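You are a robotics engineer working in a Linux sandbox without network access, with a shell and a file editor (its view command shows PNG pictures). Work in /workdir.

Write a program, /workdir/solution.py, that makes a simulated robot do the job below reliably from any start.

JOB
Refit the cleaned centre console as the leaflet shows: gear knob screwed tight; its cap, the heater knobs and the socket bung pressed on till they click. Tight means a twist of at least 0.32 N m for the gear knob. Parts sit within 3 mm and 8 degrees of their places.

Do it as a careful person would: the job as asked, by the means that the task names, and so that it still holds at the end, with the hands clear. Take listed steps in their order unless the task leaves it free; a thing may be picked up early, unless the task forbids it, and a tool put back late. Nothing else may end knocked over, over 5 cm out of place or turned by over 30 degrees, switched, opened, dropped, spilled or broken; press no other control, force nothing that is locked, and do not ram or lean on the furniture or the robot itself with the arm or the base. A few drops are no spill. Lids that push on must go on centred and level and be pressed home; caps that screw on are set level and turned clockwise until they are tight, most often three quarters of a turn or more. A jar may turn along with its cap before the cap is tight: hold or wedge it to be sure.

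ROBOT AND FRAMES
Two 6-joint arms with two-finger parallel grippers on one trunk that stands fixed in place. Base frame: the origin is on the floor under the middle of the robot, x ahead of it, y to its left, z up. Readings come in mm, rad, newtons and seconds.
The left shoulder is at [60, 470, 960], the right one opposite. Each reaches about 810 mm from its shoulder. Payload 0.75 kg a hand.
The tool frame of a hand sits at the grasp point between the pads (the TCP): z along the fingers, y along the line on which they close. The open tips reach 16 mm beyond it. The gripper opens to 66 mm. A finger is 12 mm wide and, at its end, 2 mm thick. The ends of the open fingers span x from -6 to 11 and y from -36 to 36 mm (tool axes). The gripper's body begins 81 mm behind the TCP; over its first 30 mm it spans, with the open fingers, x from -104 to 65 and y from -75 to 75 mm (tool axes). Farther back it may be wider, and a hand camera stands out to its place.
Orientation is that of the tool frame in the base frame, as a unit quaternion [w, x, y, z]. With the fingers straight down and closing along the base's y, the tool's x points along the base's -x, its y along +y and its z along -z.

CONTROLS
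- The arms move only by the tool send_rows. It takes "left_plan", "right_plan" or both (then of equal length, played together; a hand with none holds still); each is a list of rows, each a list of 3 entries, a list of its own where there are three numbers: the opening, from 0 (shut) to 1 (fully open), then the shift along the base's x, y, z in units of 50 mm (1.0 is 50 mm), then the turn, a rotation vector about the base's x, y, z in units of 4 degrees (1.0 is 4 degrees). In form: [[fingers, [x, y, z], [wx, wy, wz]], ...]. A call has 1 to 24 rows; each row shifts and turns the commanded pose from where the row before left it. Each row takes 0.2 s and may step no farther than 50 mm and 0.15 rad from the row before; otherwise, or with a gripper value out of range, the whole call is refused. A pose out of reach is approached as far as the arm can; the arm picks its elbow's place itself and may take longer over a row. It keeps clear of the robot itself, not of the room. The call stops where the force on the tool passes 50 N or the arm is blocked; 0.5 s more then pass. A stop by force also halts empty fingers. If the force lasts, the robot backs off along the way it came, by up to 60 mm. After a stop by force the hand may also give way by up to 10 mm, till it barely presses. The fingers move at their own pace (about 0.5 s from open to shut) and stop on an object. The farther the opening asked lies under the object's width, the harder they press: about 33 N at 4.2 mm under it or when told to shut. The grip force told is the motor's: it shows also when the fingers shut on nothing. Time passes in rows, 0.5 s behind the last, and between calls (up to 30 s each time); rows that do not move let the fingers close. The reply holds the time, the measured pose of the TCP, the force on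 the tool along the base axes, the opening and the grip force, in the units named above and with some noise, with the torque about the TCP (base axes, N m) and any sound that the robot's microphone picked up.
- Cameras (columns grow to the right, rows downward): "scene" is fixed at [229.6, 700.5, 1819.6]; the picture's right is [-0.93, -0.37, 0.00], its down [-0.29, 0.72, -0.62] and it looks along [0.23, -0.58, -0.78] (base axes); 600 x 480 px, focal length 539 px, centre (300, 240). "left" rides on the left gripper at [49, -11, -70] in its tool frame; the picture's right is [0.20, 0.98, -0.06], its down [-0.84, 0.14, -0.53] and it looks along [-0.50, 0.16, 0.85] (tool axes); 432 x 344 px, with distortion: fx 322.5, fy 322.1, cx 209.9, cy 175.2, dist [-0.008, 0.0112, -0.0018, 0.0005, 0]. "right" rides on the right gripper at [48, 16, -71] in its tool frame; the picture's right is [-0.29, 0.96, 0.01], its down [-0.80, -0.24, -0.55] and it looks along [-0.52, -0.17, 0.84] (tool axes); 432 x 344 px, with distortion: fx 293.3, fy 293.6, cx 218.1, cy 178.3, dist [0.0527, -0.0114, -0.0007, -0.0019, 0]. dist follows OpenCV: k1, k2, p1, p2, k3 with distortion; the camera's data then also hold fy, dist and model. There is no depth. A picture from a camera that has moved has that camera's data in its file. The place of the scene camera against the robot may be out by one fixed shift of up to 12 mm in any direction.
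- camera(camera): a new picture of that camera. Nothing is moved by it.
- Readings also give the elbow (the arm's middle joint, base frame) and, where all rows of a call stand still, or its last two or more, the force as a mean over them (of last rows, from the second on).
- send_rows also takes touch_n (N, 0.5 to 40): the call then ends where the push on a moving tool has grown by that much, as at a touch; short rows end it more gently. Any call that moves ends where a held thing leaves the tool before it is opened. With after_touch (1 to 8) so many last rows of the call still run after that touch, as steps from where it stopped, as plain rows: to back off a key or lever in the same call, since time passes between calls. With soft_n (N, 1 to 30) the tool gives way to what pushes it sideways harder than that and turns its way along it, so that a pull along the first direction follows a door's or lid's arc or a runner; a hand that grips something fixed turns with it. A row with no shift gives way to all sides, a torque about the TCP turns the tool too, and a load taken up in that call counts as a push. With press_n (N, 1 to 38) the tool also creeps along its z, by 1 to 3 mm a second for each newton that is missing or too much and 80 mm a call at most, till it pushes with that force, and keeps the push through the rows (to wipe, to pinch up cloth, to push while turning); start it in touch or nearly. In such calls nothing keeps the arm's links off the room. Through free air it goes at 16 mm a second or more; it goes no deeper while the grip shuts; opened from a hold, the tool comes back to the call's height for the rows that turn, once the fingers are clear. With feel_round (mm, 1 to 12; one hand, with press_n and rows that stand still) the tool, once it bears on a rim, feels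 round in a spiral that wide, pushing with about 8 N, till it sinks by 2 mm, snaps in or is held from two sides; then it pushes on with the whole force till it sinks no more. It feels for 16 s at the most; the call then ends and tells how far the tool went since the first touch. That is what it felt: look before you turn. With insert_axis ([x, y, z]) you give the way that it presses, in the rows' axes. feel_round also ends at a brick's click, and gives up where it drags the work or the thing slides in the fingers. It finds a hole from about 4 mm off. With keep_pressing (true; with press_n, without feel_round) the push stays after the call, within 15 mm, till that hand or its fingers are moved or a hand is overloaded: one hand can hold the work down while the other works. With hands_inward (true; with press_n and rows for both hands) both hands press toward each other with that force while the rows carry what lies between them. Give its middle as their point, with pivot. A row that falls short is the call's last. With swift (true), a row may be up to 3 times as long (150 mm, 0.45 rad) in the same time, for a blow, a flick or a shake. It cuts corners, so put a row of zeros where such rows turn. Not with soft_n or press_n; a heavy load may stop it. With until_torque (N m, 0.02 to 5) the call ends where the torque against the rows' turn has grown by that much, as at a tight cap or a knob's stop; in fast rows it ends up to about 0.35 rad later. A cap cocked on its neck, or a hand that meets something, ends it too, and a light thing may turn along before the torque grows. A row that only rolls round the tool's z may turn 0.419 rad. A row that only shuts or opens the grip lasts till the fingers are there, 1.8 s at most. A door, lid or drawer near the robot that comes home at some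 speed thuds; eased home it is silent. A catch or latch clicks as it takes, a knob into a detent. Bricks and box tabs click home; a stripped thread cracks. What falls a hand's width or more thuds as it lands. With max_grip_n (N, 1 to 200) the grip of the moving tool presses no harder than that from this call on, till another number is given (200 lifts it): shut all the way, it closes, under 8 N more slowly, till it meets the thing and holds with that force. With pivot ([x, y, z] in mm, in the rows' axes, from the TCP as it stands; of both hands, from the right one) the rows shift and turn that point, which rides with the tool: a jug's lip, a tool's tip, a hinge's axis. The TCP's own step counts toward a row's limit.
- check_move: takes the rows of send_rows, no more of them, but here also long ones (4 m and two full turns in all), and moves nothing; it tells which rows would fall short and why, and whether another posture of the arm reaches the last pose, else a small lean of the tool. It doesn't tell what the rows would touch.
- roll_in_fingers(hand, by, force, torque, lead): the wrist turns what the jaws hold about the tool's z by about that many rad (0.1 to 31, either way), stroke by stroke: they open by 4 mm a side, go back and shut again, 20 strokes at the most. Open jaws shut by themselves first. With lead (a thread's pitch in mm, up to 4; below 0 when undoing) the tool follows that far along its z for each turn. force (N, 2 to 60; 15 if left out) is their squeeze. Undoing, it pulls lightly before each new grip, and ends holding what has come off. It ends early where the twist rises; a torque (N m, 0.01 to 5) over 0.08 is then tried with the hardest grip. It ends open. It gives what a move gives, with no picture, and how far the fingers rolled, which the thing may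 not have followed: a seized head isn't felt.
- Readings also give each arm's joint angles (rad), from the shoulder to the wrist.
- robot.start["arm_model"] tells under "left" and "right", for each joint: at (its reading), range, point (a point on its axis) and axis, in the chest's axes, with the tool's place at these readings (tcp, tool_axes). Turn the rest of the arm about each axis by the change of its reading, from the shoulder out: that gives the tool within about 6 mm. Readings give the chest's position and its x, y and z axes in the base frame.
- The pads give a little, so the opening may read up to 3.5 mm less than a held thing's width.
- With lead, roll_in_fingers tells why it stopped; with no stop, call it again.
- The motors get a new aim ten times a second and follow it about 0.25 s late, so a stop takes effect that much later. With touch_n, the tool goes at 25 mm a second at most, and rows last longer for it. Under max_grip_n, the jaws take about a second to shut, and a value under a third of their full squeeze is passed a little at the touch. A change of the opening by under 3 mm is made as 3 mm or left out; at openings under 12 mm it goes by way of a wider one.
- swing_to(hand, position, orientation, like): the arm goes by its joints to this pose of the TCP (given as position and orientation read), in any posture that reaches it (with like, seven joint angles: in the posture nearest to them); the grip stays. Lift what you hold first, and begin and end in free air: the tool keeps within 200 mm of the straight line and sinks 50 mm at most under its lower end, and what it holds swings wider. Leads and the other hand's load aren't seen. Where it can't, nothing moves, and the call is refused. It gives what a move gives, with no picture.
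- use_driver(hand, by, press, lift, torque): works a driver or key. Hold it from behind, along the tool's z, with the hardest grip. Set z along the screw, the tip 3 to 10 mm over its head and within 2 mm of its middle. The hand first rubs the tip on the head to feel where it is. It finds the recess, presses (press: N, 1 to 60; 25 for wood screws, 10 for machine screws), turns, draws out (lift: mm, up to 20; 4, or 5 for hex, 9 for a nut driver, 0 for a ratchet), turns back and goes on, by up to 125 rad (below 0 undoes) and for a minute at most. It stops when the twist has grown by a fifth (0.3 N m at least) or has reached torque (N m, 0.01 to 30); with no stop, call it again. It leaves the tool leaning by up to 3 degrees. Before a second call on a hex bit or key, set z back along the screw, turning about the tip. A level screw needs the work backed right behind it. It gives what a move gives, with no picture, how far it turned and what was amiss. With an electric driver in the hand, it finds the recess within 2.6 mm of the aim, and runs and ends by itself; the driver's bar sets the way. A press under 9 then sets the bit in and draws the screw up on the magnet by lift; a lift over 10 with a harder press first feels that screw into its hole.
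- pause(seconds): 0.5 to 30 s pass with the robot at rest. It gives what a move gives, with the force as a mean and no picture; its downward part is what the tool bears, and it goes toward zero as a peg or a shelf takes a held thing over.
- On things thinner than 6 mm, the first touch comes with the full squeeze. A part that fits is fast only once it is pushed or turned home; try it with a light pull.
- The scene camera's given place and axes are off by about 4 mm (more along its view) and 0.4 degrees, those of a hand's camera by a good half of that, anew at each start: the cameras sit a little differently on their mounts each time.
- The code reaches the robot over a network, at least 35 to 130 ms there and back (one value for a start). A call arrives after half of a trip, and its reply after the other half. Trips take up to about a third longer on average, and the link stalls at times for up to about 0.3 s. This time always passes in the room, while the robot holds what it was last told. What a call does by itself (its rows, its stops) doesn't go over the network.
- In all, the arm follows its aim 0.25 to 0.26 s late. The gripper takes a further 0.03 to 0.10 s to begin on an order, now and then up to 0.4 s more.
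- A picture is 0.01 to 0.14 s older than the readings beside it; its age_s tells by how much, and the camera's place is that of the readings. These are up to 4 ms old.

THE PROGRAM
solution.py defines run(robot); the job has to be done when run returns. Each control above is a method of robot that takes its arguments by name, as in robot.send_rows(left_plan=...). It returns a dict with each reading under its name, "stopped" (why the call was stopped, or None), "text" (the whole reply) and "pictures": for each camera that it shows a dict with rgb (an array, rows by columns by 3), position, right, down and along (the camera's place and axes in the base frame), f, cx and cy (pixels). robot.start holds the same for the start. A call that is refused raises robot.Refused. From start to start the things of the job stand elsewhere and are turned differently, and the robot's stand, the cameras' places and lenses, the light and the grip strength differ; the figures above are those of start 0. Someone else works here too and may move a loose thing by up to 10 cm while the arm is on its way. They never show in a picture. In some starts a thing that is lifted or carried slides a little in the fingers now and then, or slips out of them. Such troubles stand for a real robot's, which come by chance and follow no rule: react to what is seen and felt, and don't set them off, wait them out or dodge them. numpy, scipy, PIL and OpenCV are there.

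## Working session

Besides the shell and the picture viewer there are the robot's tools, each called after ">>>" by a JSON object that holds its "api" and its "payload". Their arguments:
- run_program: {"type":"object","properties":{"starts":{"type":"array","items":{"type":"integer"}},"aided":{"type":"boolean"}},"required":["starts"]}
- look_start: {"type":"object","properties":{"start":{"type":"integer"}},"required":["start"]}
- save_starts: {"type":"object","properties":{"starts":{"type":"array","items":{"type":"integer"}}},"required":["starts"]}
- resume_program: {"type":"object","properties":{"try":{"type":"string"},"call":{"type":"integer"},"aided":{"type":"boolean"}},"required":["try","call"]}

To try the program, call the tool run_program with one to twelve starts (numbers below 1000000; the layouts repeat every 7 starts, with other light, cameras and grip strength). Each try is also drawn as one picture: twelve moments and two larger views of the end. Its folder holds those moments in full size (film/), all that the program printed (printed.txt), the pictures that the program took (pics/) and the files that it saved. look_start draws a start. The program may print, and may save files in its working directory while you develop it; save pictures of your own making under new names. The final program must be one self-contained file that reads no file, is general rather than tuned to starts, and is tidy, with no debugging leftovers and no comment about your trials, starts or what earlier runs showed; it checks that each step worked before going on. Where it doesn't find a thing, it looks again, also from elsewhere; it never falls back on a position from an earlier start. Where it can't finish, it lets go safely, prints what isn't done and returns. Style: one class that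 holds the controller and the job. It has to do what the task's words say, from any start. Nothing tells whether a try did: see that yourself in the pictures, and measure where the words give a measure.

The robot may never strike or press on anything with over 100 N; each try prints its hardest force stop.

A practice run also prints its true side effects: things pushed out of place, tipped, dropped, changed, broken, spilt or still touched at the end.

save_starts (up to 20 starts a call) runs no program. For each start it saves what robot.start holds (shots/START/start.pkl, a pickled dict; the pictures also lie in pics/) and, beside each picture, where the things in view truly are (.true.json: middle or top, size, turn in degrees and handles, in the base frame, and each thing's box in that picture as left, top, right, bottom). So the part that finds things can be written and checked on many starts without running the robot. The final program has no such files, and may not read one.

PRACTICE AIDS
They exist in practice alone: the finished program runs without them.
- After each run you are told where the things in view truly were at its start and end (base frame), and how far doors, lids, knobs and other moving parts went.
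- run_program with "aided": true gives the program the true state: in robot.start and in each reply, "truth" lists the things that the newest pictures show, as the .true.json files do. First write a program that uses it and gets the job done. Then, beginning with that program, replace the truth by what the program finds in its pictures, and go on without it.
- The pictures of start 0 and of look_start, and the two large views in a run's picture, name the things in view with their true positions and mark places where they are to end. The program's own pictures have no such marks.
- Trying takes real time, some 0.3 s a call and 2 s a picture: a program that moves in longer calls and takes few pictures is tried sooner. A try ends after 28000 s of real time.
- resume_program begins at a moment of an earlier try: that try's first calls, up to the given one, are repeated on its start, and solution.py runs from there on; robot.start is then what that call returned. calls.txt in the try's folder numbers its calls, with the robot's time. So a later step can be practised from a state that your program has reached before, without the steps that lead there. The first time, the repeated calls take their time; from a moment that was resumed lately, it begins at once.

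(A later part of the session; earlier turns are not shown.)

```bash
cd /workdir && cp -r src tmp/src_v8 && cat src/a_math.py src/b_shapes.py src/c_vision.py
```

```text
import functools
import itertools
from types import SimpleNamespace as Record

import cv2
import numpy as np
from scipy.optimize import linear_sum_assignment
from scipy.spatial import ConvexHull
from scipy.spatial.transform import Rotation

# ---------------------------------------------------------------- poses (4 x 4, mm and rad)

DEG = np.pi / 180
UP = np.array([0.0, 0.0, 1.0])
FINGERS_DOWN = np.diag([-1.0, 1.0, -1.0, 1.0])
norm = np.linalg.norm


def shift(x=0.0, y=0.0, z=0.0):
    pose = np.eye(4)
    pose[:3, 3] = x, y, z
    return pose


def turn_z(angle):
    c, s = np.cos(angle), np.sin(angle)
    return np.array([[c, -s, 0, 0], [s, c, 0, 0], [0, 0, 1, 0], [0, 0, 0, 1.0]])


def turn_y(angle):
    c, s = np.cos(angle), np.sin(angle)
    return np.array([[c, 0, s, 0], [0, 1, 0, 0], [-s, 0, c, 0], [0, 0, 0, 1.0]])


def as_pose(step):
    """The pose given by a shift and a rotation vector."""
    pose = shift(*step[:3])
    pose[:3, :3] = cv2.Rodrigues(np.array(step[3:6], float))[0]
    return pose


def as_step(pose):
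    """The shift and the rotation vector of a pose."""
    m = pose[:3, :3]
    axis = np.array([m[2, 1] - m[1, 2], m[0, 2] - m[2, 0], m[1, 0] - m[0, 1]]) / 2
    sine, cosine = norm(axis), (np.trace(m) - 1) / 2
    if cosine < -0.9:
        return np.concatenate([pose[:3, 3], Rotation.from_matrix(m).as_rotvec()])
    return np.concatenate([pose[:3, 3], axis * (np.arctan2(sine, cosine) / sine if sine > 1e-9 else 1.0)])


def inverse(pose):
    back = np.eye(4)
    back[:3, :3] = pose[:3, :3].T
    back[:3, 3] = -pose[:3, 3] @ pose[:3, :3]
    return back


def carry(pose, points):
    return np.asarray(points, float) @ pose[:3, :3].T + pose[:3, 3]


def adjoint(pose):
    """Takes a small step in the pose's own frame to the same step in the outer frame."""
    m = np.zeros((6, 6))
    m[:3, :3] = m[3:, 3:] = pose[:3, :3]
    m[:3, 3:] = np.cross(pose[:3, 3], pose[:3, :3].T).T
    return m


def blend(first, second, share):
    """The pose that share of the straight way from the first to the second."""
    return first @ as_pose(as_step(inverse(first) @ second) * share)


def yaw_of(pose):
    return np.arctan2(pose[1, 0] - pose[0, 1], pose[0, 0] + pose[1, 1])


def upright(pose):
    return shift(*pose[:3, 3]) @ turn_z(yaw_of(pose))


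def lean_of(pose):
    return np.arccos(np.clip(pose[2, 2], -1, 1))


def toppled(pose):
    return bool(lean_of(pose) > 25 * DEG)


def wrap(angle, period=2 * np.pi):
    return (angle + period / 2) % period - period / 2


def unit(vectors):
    return vectors / np.maximum(norm(vectors, axis=-1, keepdims=True), 1e-9)


def spread(*sigmas):
    """Covariance from three deviations in mm and three in degrees."""
    return np.diag((np.array(sigmas, float) * [1, 1, 1, DEG, DEG, DEG]) ** 2)


def scatter(pose, covariance, count):
    """Poses that are strewn round a pose."""
    return [pose @ as_pose(step) for step in np.random.default_rng(0).multivariate_normal(np.zeros(6), covariance, count)]


def grid(middle, half, pitch):
    """Level points in a rectangle round a middle."""
    x, y = np.meshgrid(*(np.arange(-reach, reach + 0.1, pitch) for reach in half))
    return np.column_stack([x.ravel(), y.ravel(), 0 * x.ravel()]) + middle


def depth_inside(area, points):
    """How far points lie inside the hull of an area's points, seen from above."""
    sides = ConvexHull(area[:, :2]).equations
    return -(points[:, :2] @ sides[:, :2].T + sides[:, 2]).max(1)


# ---------------------------------------------------------------- outlines
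# An edge row holds a point, its tangent, the brighter side (1: left of the tangent, -1: right, 0: either;
# doubled: the redder side) and a weight. Loops run anticlockwise seen from above, so their left is their inside.

def edge_rows(points, tangents, bright=0, weight=1.0):
    rows = np.empty((len(points), 8))
    rows[:, :3], rows[:, 3:6], rows[:, 6], rows[:, 7] = points, tangents, bright, weight
    return rows


def line(start, end, pitch=2.0, **style):
    start, end = np.array(start, float), np.array(end, float)
    count = max(2, round(norm(end - start) / pitch))
    return edge_rows(start + np.outer((np.arange(count) + 0.5) / count, end - start), unit(end - start), **style)


def polygon(corners, pitch, **style):
    return np.vstack([line((*start, 0), (*end, 0), pitch, **style) for start, end in zip(corners, corners[1:] + corners[:1])])


def circle(x, y, z, radius, count=40, **style):
    angle = (np.arange(count) + 0.5) * 2 * np.pi / count
    c, s = np.cos(angle), np.sin(angle)
    return edge_rows(np.column_stack([x + radius * c, y + radius * s, 0 * c + z]), np.column_stack([-s, c, 0 * c]), **style)


def oblong(x, y, z, half_x, half_y, corner=0.0, pitch=2.0, **style):
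    """A rectangle whose corners are rounded or, if they are small, left out."""
    a, b = half_x - corner, half_y - corner
    ends = (((half_x, -b), (half_x, b)), ((a, half_y), (-a, half_y)), ((-half_x, b), (-half_x, -b)), ((-a, -half_y), (a, -half_y)))
    rows = [line((*start, 0), (*end, 0), pitch, **style) for start, end in ends]
    if corner > 3:
        arcs = circle(0, 0, 0, corner, 4 * max(1, round(1.5 * corner / pitch)), **style)
        arcs[:, :2] += np.sign(arcs[:, :2]) * [a, b]
        rows.append(arcs)
    rows = np.vstack(rows)
    rows[:, :3] += x, y, z
    return rows


def outward(loop):
    return np.column_stack([loop[:, 4], -loop[:, 3], np.zeros(len(loop))])


def slant(loop, eye):
    """For each point of a level loop, how far the eye is outside it for each mm that it is above."""
    sight = eye - loop[:, :3]
    return (sight * outward(loop)).sum(1) / np.maximum(sight[:, 2], 1e-3)


def rod_sides(x, y, low, high, radius, eye, **style):
    """The two sides of an upright cylinder as seen from the eye."""
    towards = np.arctan2(eye[1] - y, eye[0] - x)
    half = np.arccos(min(radius / max(np.hypot(eye[0] - x, eye[1] - y), 1e-6), 1))
    (x0, y0), (x1, y1) = ((x + radius * np.cos(a), y + radius * np.sin(a)) for a in (towards + half, towards - half))
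    return np.vstack([line((x0, y0, low), (x0, y0, high), **style), line((x1, y1, high), (x1, y1, low), **style)])


def finger_outline(gap):
    """The outline of both fingers in the tool's frame, as the hand's camera sees it."""
    lines = (((-14.5, 3.46, -20), (-3.15, 0.33, 12)), ((-0.95, -0.07, 16), (5.25, -0.07, 16)),
             ((8.66, 3.25, 13), (13.53, 13.74, -11)))
    return np.vstack([line(*((x, side * (gap / 2 + y), z) for x, y, z in ends), pitch=1.2, bright=side)
                      for side in (-1, 1) for ends in lines])


def finger_hulls(gap):
    """Convex pieces in the tool's frame that cover the fingers and their feet."""
    finger = [(-1.73, 0, 16), (8.05, 0, 16), (8.05, 1.95, 16), (-1.73, 1.95, 16), (-31, 8, -66), (-31, 38, -66),
              (19, 5.2, -38), (19, 25.6, -38), (19, 8, -66), (19, 38, -66)]
    foot = [(x, y, z) for x, z in ((14, -28), (22, -33), (26, -43), (26, -62), (0, -62)) for y in (6.5, 30)]
    return [(np.array(piece, float) + [0, gap / 2, 0]) * [1, side, 1] for side in (-1, 1) for piece in (finger, foot)]


def make_solid(half_x, half_y, *profile, count=10):
    """A profile of (radius, height, shade of the next face) swept round a rectangle, which may be a point.

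    The profile runs outward along the bottom, up the outside and inward over the top; count: points to a side.
    """
    table = np.array(profile, float)
    corners, shade = table[:, :2], table[:-1, 2]
    run = unit(np.diff(corners, axis=0))
    ring = oblong(0, 0, 0, 1, 1, 0.1, 1.8 / count) if half_x else circle(0, 0, 0, 0, 4 * count)
    ring[:, :2] *= half_x, half_y
    section = np.zeros((260, 260), np.uint8)
    cv2.fillPoly(section, [np.rint((np.where(corners == 0, [-2, 0], corners) + 2) * 64).astype(np.int32)], 1, shift=4)
    return Record(core=np.array([half_x, half_y], float), corners=corners, shade=shade, ring=ring,
                  normals=np.column_stack([run[:, 1], -run[:, 0]]), section=cv2.erode(section, np.ones((3, 3))))


def swept(solid, corners):
    """Points all round a solid for each (radius, height)."""
    return solid.ring[:, :3] + corners[:, None, :1] * outward(solid.ring) + corners[:, None, 1:] * UP


def pierces(solid, points, directions):
    """Whether rays from points pass through a solid."""
    path = points[:, None] + np.geomspace(0.8, 70, 22)[:, None] * directions[:, None]
    radius = norm(np.maximum(np.abs(path[..., :2]) - solid.core, 0), axis=-1)
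    cell = np.clip(np.rint((np.stack([path[..., 2], radius]) + 2) * 4), 0, 259).astype(int)
    return solid.section[cell[0], cell[1]].any(1)


def solid_rings(solid, eye):
    """The level edges of a solid that show from the eye: rims, creases and changes of shade."""
    points = swept(solid, solid.corners[1:-1])
    sight = unit(eye - points)
    sight = np.stack([(sight * outward(solid.ring)).sum(-1), sight[..., 2]], -1)
    lower, upper = solid.normals[:-1, None], solid.normals[1:, None]
    lower_shows, upper_shows = (sight * lower).sum(-1), (sight * upper).sum(-1)
    bend = np.arctan2(lower[..., 0] * upper[..., 1] - lower[..., 1] * upper[..., 0], (lower * upper).sum(-1))
    step = np.diff(solid.shade)[:, None]
    rim = (lower_shows * upper_shows < 0) & (bend > 0)
    both = np.minimum(lower_shows, upper_shows) > 0.12
    painted = both & (np.abs(step) > 0.2)
    crease = both & ~painted & (np.abs(bend) > 40 * DEG)
    rows = np.empty(points.shape[:2] + (8,))
    rows[..., :3], rows[..., 3:6] = points, solid.ring[:, 3:6]
    rows[..., 6] = np.sign(np.where(rim, upper_shows, np.where(painted, step, (upper - lower)[..., 1] * eye[2])))
    rows[..., 7] = np.where(crease, 0.3 * np.abs(bend), 1.0)
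    shade = np.where(upper_shows > 0, solid.shade[1:, None], solid.shade[:-1, None])
    return rows[painted | crease], rows[rim], shade[rim]


def solid_sides(solid, eye):
    """The outline of a solid's flanks, with the solid to the left, and their shades."""
    rows, shades = [np.empty((0, 8))], []
    for low, high, (out, up), shade in zip(solid.corners, solid.corners[1:], solid.normals, solid.shade):
        if out < 0.3 or high[1] - low[1] < 3:
            continue
        for signs in ((1, 1), (-1, 1), (-1, -1), (1, -1)) if solid.core[0] else ((0, 0),):
            x, y = solid.core * signs
            cosine = (low[0] - up * (eye[2] - low[1]) / out) / max(np.hypot(eye[0] - x, eye[1] - y), 1e-6)
            for side in (1, -1) if abs(cosine) < 1 else ():
                angle = np.arctan2(eye[1] - y, eye[0] - x) + side * np.arccos(cosine)
                c, s = np.cos(angle), np.sin(angle)
                if c * signs[0] >= 0 and s * signs[1] >= 0:
                    rows.append(line(*((x + r * c, y + r * s, z) for r, z in (low, high)[::side]), pitch=2.5))
                    shades += [shade] * len(rows[-1])
    return np.vstack(rows), shades


def solids_outline(solids, eye):
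    """All edges of a part that show from the eye."""
    rows = []
    for solid in solids:
        inner, rims, rim_shades = solid_rings(solid, eye)
        sides, side_shades = solid_sides(solid, eye)
        outer, shades = np.vstack([rims, sides]), np.concatenate([rim_shades, side_shades])
        backed = pierces(solid, outer[:, :3], unit(outer[:, :3] - eye))
        outer[:, 6] *= np.select([backed, shades == DARK, shades == BROWN], [1, -1, 2])
        outer[:, 7] *= np.where(backed & (shades < MID), 0.4, 1)
        rows += [inner, outer]
    rows = np.vstack(rows)
    sight = unit(eye - rows[:, :3])
    return rows[~np.any([pierces(solid, rows[:, :3], sight) for solid in solids], axis=0)]


# ---------------------------------------------------------------- pictures and edge fitting

def make_view(picture):
    """A picture freed of its lens's distortion, with its stated pose and a mask of the pixels that may be used."""
    left, _, right = np.linalg.svd(np.array([picture["right"], picture["down"], picture["along"]], float).T)
    pose = shift(*picture["position"])
    pose[:3, :3] = left @ right
    focal = np.array([picture["f"], picture.get("fy", picture["f"])], float)
    centre = np.array([picture["cx"], picture["cy"]], float) - 0.5
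    matrix = np.array([[focal[0], 0, centre[0]], [0, focal[1], centre[1]], [0, 0, 1]])
    rgb = np.asarray(picture["rgb"], np.float32)
    source = cv2.initUndistortRectifyMap(matrix, np.array(picture.get("dist", np.zeros(5)), float), None, matrix,
                                         rgb.shape[1::-1], cv2.CV_32FC1)
    free = cv2.remap(np.ones(rgb.shape[:2], np.uint8), *source, cv2.INTER_NEAREST)
    rgb = np.clip(cv2.remap(rgb, *source, cv2.INTER_CUBIC, borderMode=cv2.BORDER_REPLICATE), 0, 255)
    return Record(rgb=rgb.astype(np.uint8), soft=cv2.GaussianBlur(rgb, (0, 0), 0.7), stated=pose, pose=pose, focal=focal,
                  centre=centre, free=cv2.erode(free, np.ones((5, 5)), borderValue=0), slopes={}, range=np.inf)


def project(view, points):
    """Pixels of points given in the camera's frame; those behind it land far outside."""
    return np.clip(points[..., :2] / np.maximum(points[..., 2:], 1e-3) * view.focal + view.centre, -2e4, 2e4)


def rays(view, pixels):
    """Unit lines of sight of pixels, in the camera's frame."""
    return unit(np.pad((np.array(pixels) - view.centre) / view.focal, ((0, 0), (0, 1)), constant_values=1))


def sample(image, pixels):
    """Values of an image between its pixels."""
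    flat = np.asarray(pixels, np.float32).reshape(-1, 2)
    padded = np.zeros((-(-max(len(flat), 1) // 512) * 512, 2), np.float32)
    padded[:len(flat)] = flat
    values = cv2.remap(image, padded.reshape(-1, 512, 2), None, cv2.INTER_LINEAR, borderMode=cv2.BORDER_REPLICATE)
    return values.reshape(len(padded), -1)[:len(flat)].reshape(np.shape(pixels)[:-1] + image.shape[2:])


def cells(view, pixels):
    """Rows and columns of pixels; those outside the picture go to its border."""
    return tuple(np.clip(pixels[..., 1 - axis] + 0.5, 0, view.free.shape[axis] - 1).astype(int) for axis in (0, 1))


def usable(view, pixels, free=None):
    """Which pixels lie in the picture and are not masked."""
    return (view.free if free is None else free)[cells(view, pixels)] > 0


def blot(view, mask, points, margin, value=0):
    """Paints the hull of points (camera frame), widened by a margin in pixels, into a mask."""
    points = points[points[:, 2] > 3]
    if len(points) > 2:
        hull = cv2.convexHull(np.rint(project(view, points)).astype(np.int32))
        cv2.fillConvexPoly(mask, hull, value)
        if margin >= 1:
            cv2.polylines(mask, [hull], True, value, int(2 * margin))


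def edge_pixels(view, pose, edges):
    """Pixels and picture normals of edges: rows of point, tangent, bright side and weight."""
    points = carry(pose, edges[:, :3])
    pixels = project(view, points)
    along = unit(project(view, points + 0.05 * edges[:, 3:6] @ pose[:3, :3].T) - pixels)
    pixels[points[:, 2] < 10] = -1e4
    return pixels, np.column_stack([along[:, 1], -along[:, 0]])


def edge_candidates(view, pixels, normals, bright, reach):
    """Offsets along each normal of the three clearest steps in colour, and how clear they are (0 to 1)."""
    pitch = 0.5 if reach < 6 else 1.0
    offsets = np.arange(-reach - 2 * pitch, reach + 2.1 * pitch, pitch)
    line = pixels[:, None] + offsets[:, None] * normals[:, None]
    side = 1.3 * normals[:, None, ::-1] * [1, -1]
    profile = (sample(view.soft, line) + sample(view.soft, line + side) + sample(view.soft, line - side)) / 3
    slope = (profile[:, 2:] - profile[:, :-2]) / (2 * pitch)
    slope = np.where(np.abs(bright)[:, None, None] > 1, slope[..., :1] - slope[..., 1:2], slope)
    size = np.sqrt((slope ** 2).mean(-1))
    size[slope.sum(-1) * bright[:, None] < 0] = 0
    before, middle, after = size[:, :-2], size[:, 1:-1], size[:, 2:]
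    contrast = np.maximum(middle - 1.0, 0) / (profile[:, 2:-2].mean(-1) + 60)
    clear = np.where((middle >= before) & (middle > after), contrast / (contrast + 0.025), 0)
    where = offsets[2:-2] + pitch * np.clip(0.5 * (before - after) / np.minimum(before - 2 * middle + after, -1e-6), -1, 1)
    best = np.argsort(-clear, axis=1)[:, :3]
    return np.take_along_axis(where, best, 1), np.take_along_axis(clear, best, 1)


def fit_edges(view, outline, pose, covariance, reaches=(6, 3, 2), expected=None, free=None):
    """Moves a model (pose: in the camera's frame) onto the picture's edges.

    outline(eye) gives its edges as seen from a point. The covariance, in the model's frame, holds
    it near the expected pose. Gives the pose, what the picture tells about it (info), how much of
    the outline was in view (seen) and the share of that which lies on edges (support).
    """
    expected = pose if expected is None else expected
    stiffness = np.linalg.inv(covariance + np.diag([1e-4] * 3 + [1e-8] * 3))
    result = Record(pose=pose, info=np.zeros((6, 6)), support=0.0, seen=0.0, count=0, strain=0.0)
    for reach in reaches:
        every = outline(inverse(pose)[:3, 3])
        pixels, normals = edge_pixels(view, pose, every)
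        keep = usable(view, pixels, free)
        if keep.sum() < 8:
            return result
        edges, pixels, normals = every[keep], pixels[keep], normals[keep]
        where, clear = edge_candidates(view, pixels, normals, edges[:, 6], reach)
        rank = clear * (clear / np.maximum(clear[:, :1], 1e-6)) ** 2
        index = np.arange(len(edges))
        for width in np.maximum(reach * np.array([0.7, 0.45, 0.3, 0.2]), 0.6):
            points = carry(pose, edges[:, :3])
            misses = where - ((project(view, points) - pixels) * normals).sum(1)[:, None]
            votes = rank / (1 + (misses / width) ** 2) ** 2
            pick = votes.argmax(1)
            miss, weight = misses[index, pick], votes[index, pick] * edges[:, 7] * 0.5
            across = normals * view.focal / points[:, 2:]
            pull = np.column_stack([across, -(across * points[:, :2]).sum(1) / points[:, 2]]) @ pose[:3, :3]
            jacobian = np.hstack([pull, np.cross(edges[:, :3], pull)])
            info = jacobian.T @ (jacobian * weight[:, None])
            away = as_step(inverse(expected) @ pose)
            pose = pose @ as_pose(np.linalg.solve(info + stiffness, jacobian.T @ (weight * miss) - stiffness @ away))
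    on_edge = np.minimum(clear[index, pick] / 0.3, 1) * np.exp(-0.5 * (miss / 1.2) ** 2)
    return Record(pose=pose, info=info, support=float(np.average(on_edge, weights=edges[:, 7])),
                  seen=edges[:, 7].sum() / every[:, 7].sum(), count=on_edge.sum(),
                  strain=np.sqrt(away @ stiffness @ away), edges=edges, miss=miss, on_edge=on_edge)


def slope_maps(view, width):
    """For eight directions, how near (percent) each pixel is to an edge that gets brighter that way; then for either way."""
    if width not in view.slopes:
        dx, dy = (cv2.Sobel(view.soft, cv2.CV_32F, *order, scale=1 / 8) for order in ((1, 0), (0, 1)))
        channel = (dx ** 2 + dy ** 2).argmax(-1)[..., None]
        size = np.sqrt((dx ** 2 + dy ** 2).mean(-1))
        angle = np.arctan2(np.take_along_axis(dy, channel, 2), np.take_along_axis(dx, channel, 2))[..., 0]
        contrast = np.maximum(size - 1.5, 0) / (view.soft.mean(-1) + 60)
        clear = contrast / (contrast + 0.02) * view.free
        disc = cv2.getStructuringElement(cv2.MORPH_ELLIPSE, (2 * width - 1,) * 2)
        maps = np.array([cv2.GaussianBlur(cv2.dilate(clear * np.maximum(np.cos(angle - k * np.pi / 4), 0) ** 4, disc),
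                                          (0, 0), 0.5 * width) for k in range(8)], np.float32)
        either = np.maximum(maps, np.roll(maps, 4, 0))
        crossing = 0.5 * np.roll(either, 2, 0)
        view.slopes[width] = np.rint(100 * np.concatenate([maps - crossing, either - crossing])).astype(np.int8)
    return view.slopes[width]


def match_edges(view, pixels, normals, edges, width, free=None):
    """For each row of pixels that the edges may have: how well they lie on the picture's, and how much of them is in view."""
    facing = normals * np.where(edges[:, 6:7] < 0, -1, 1)
    layer = np.rint(np.arctan2(facing[:, 1], facing[:, 0]) * 4 / np.pi).astype(int) % 8 + 8 * (np.abs(edges[:, 6]) != 1)
    rows, columns = cells(view, pixels)
    shown, weight = (view.free if free is None else free)[rows, columns], edges[:, 7] / edges[:, 7].sum()
    return (slope_maps(view, width)[layer, rows, columns] * shown) @ weight / 100, shown @ weight


def remembered(outline):
    """An outline that is worked out only once for all eyes in about the same direction."""
    cached = functools.cache(lambda direction: outline(400 * unit(np.array(direction))))
    return lambda eye: cached(tuple(np.rint(8 * unit(eye))))


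def sweep(views, outline, rests, places, width):
    """How well a model matches the views at each of many places, in each of its rests (poses at the origin)."""
    total, seen = np.zeros((2, len(rests), len(places)))
    tiles, outline = places[:, 0] // 120 + 100 * (places[:, 1] // 120), remembered(outline)
    for view in views:
        points = carry(inverse(view.pose), places)
        shown = usable(view, project(view, points)) & (norm(points, axis=1) < view.range)
        for tile, (index, rest) in itertools.product(np.unique(tiles[shown]), enumerate(rests)):
            inside = np.flatnonzero(shown & (tiles == tile))
            pose = inverse(view.pose) @ shift(*places[inside].mean(0)) @ rest
            edges, sharpness = outline(inverse(pose)[:3, 3]), min(view.focal[0] / norm(pose[:3, 3]), 1)
            edges = edges[::1 + len(edges) // 80]
            pixels = project(view, carry(rest, edges[:, :3]) @ view.pose[:3, :3] + points[inside, None])
            match, share = match_edges(view, pixels, edge_pixels(view, pose, edges)[1], edges, width)
            total[index, inside] += sharpness * match
            seen[index, inside] += sharpness * share
    return total / (seen + 0.15)


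def best_places(views, outline, rests, places, width, count):
    """The few poses, well apart, at which a model matches the views best."""
    scores = sweep(views, outline, rests, places, width)
    poses = []
    for _ in range(count):
        rest, place = np.unravel_index(scores.argmax(), scores.shape)
        poses.append(shift(*places[place]) @ rests[rest])
        scores[:, norm(places - places[place], axis=1) < 18] = -1
    return poses


def search_edges(view, outline, poses, radius, count=3, free=None):
    """Slides the outlines of some poses over the picture; gives the best few, swung about the camera to match."""
    width = 2 if radius < 25 else 3
    steps = np.arange(-(radius // width), radius // width + 1) * width
    shifts = np.array([s for s in itertools.product(steps, steps) if np.hypot(*s) <= radius], float)
    size = np.array(view.free.shape[::-1])
    found = []
    for pose in poses:
        edges = outline(inverse(pose)[:3, 3])
        pixels, normals = edge_pixels(view, pose, edges)
        near = np.flatnonzero(((pixels > -radius) & (pixels < size + radius)).all(1))
        if len(near) < 8:
            continue
        near = near[::1 + len(near) // 250]
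        match, shown = match_edges(view, pixels[near] + shifts[:, None], normals[near], edges[near], width, free)
        scores = match - 0.2 * shown
        middle = np.clip(np.median(pixels[near], axis=0), 0, size)
        for _ in range(count):
            best = scores.argmax()
            old, new = rays(view, [middle, middle + shifts[best]])
            found.append((scores[best], as_pose([0, 0, 0, *np.cross(old, new)]) @ pose))
            scores[norm(shifts - shifts[best], axis=1) < 3 * width] = -1
    return [pose for _, pose in sorted(found, key=lambda item: -item[0])[:count]]


def best_fit(view, outline, poses, covariance, radius, count=2, free=None, reaches=(8, 5, 3, 2)):
    """The best fit within a radius (pixels) of some poses, of which the first is the expected one."""
    starts = search_edges(view, outline, poses, radius, count, free) or poses[:1]
    return max((fit_edges(view, outline, start, covariance, reaches, poses[0], free) for start in starts),
               key=lambda fit: fit.count * fit.support)


def settled(view, pose, height):
    """A pose moved along the line of sight to a height, and how much larger the thing is if it stands there."""
    sight = pose[:3, 3] - view.pose[:3, 3]
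    gain = (height - view.pose[2, 3]) / sight[2]
    return shift(*(gain - 1) * sight) @ pose, gain


def margins(view, places, masks):
    """For each mask, how many mm it reaches round each place; nought for those out of view."""
    points = carry(inverse(view.pose), places)
    where, size = cells(view, project(view, points)), points[:, 2] / view.focal[0] * (norm(points, axis=1) < view.range)
    return np.array([cv2.distanceTransform(mask * view.free, cv2.DIST_L2, 3)[where] * size for mask in masks])


def busy(views, places, radius):
    """Which places show in some view, and in all of these have crossing edges within a radius."""
    shown, plain = np.zeros((2, len(places)), bool)
    for view in views:
        free, *calm = margins(view, places, [True, *(slope_maps(view, 2)[8:12] < 20)])
        shown |= free > 0
        plain |= np.maximum(calm[:2], calm[2:]).min(0) > radius
    return shown & ~plain


def tint(colours):
    """Hue as a complex number, whose length falls short of one only for nearly grey colours."""
    chroma = colours @ np.exp(2j * np.pi / 3 * np.arange(3))
    return chroma / np.maximum(np.abs(chroma), 0.22 * colours.max(-1) + 1e-6)


def colour_order(colours):
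    """The indices of six colours in the order white, red, orange, yellow, green, blue."""
    colours = np.array(colours, float)
    white = (colours.min(1) ** 2 / colours.max(1)).argmax()
    hue = (np.angle(tint(colours / colours[white])) + 60 * DEG) % (2 * np.pi)
    hue[white] = -1
    return np.argsort(hue)
```

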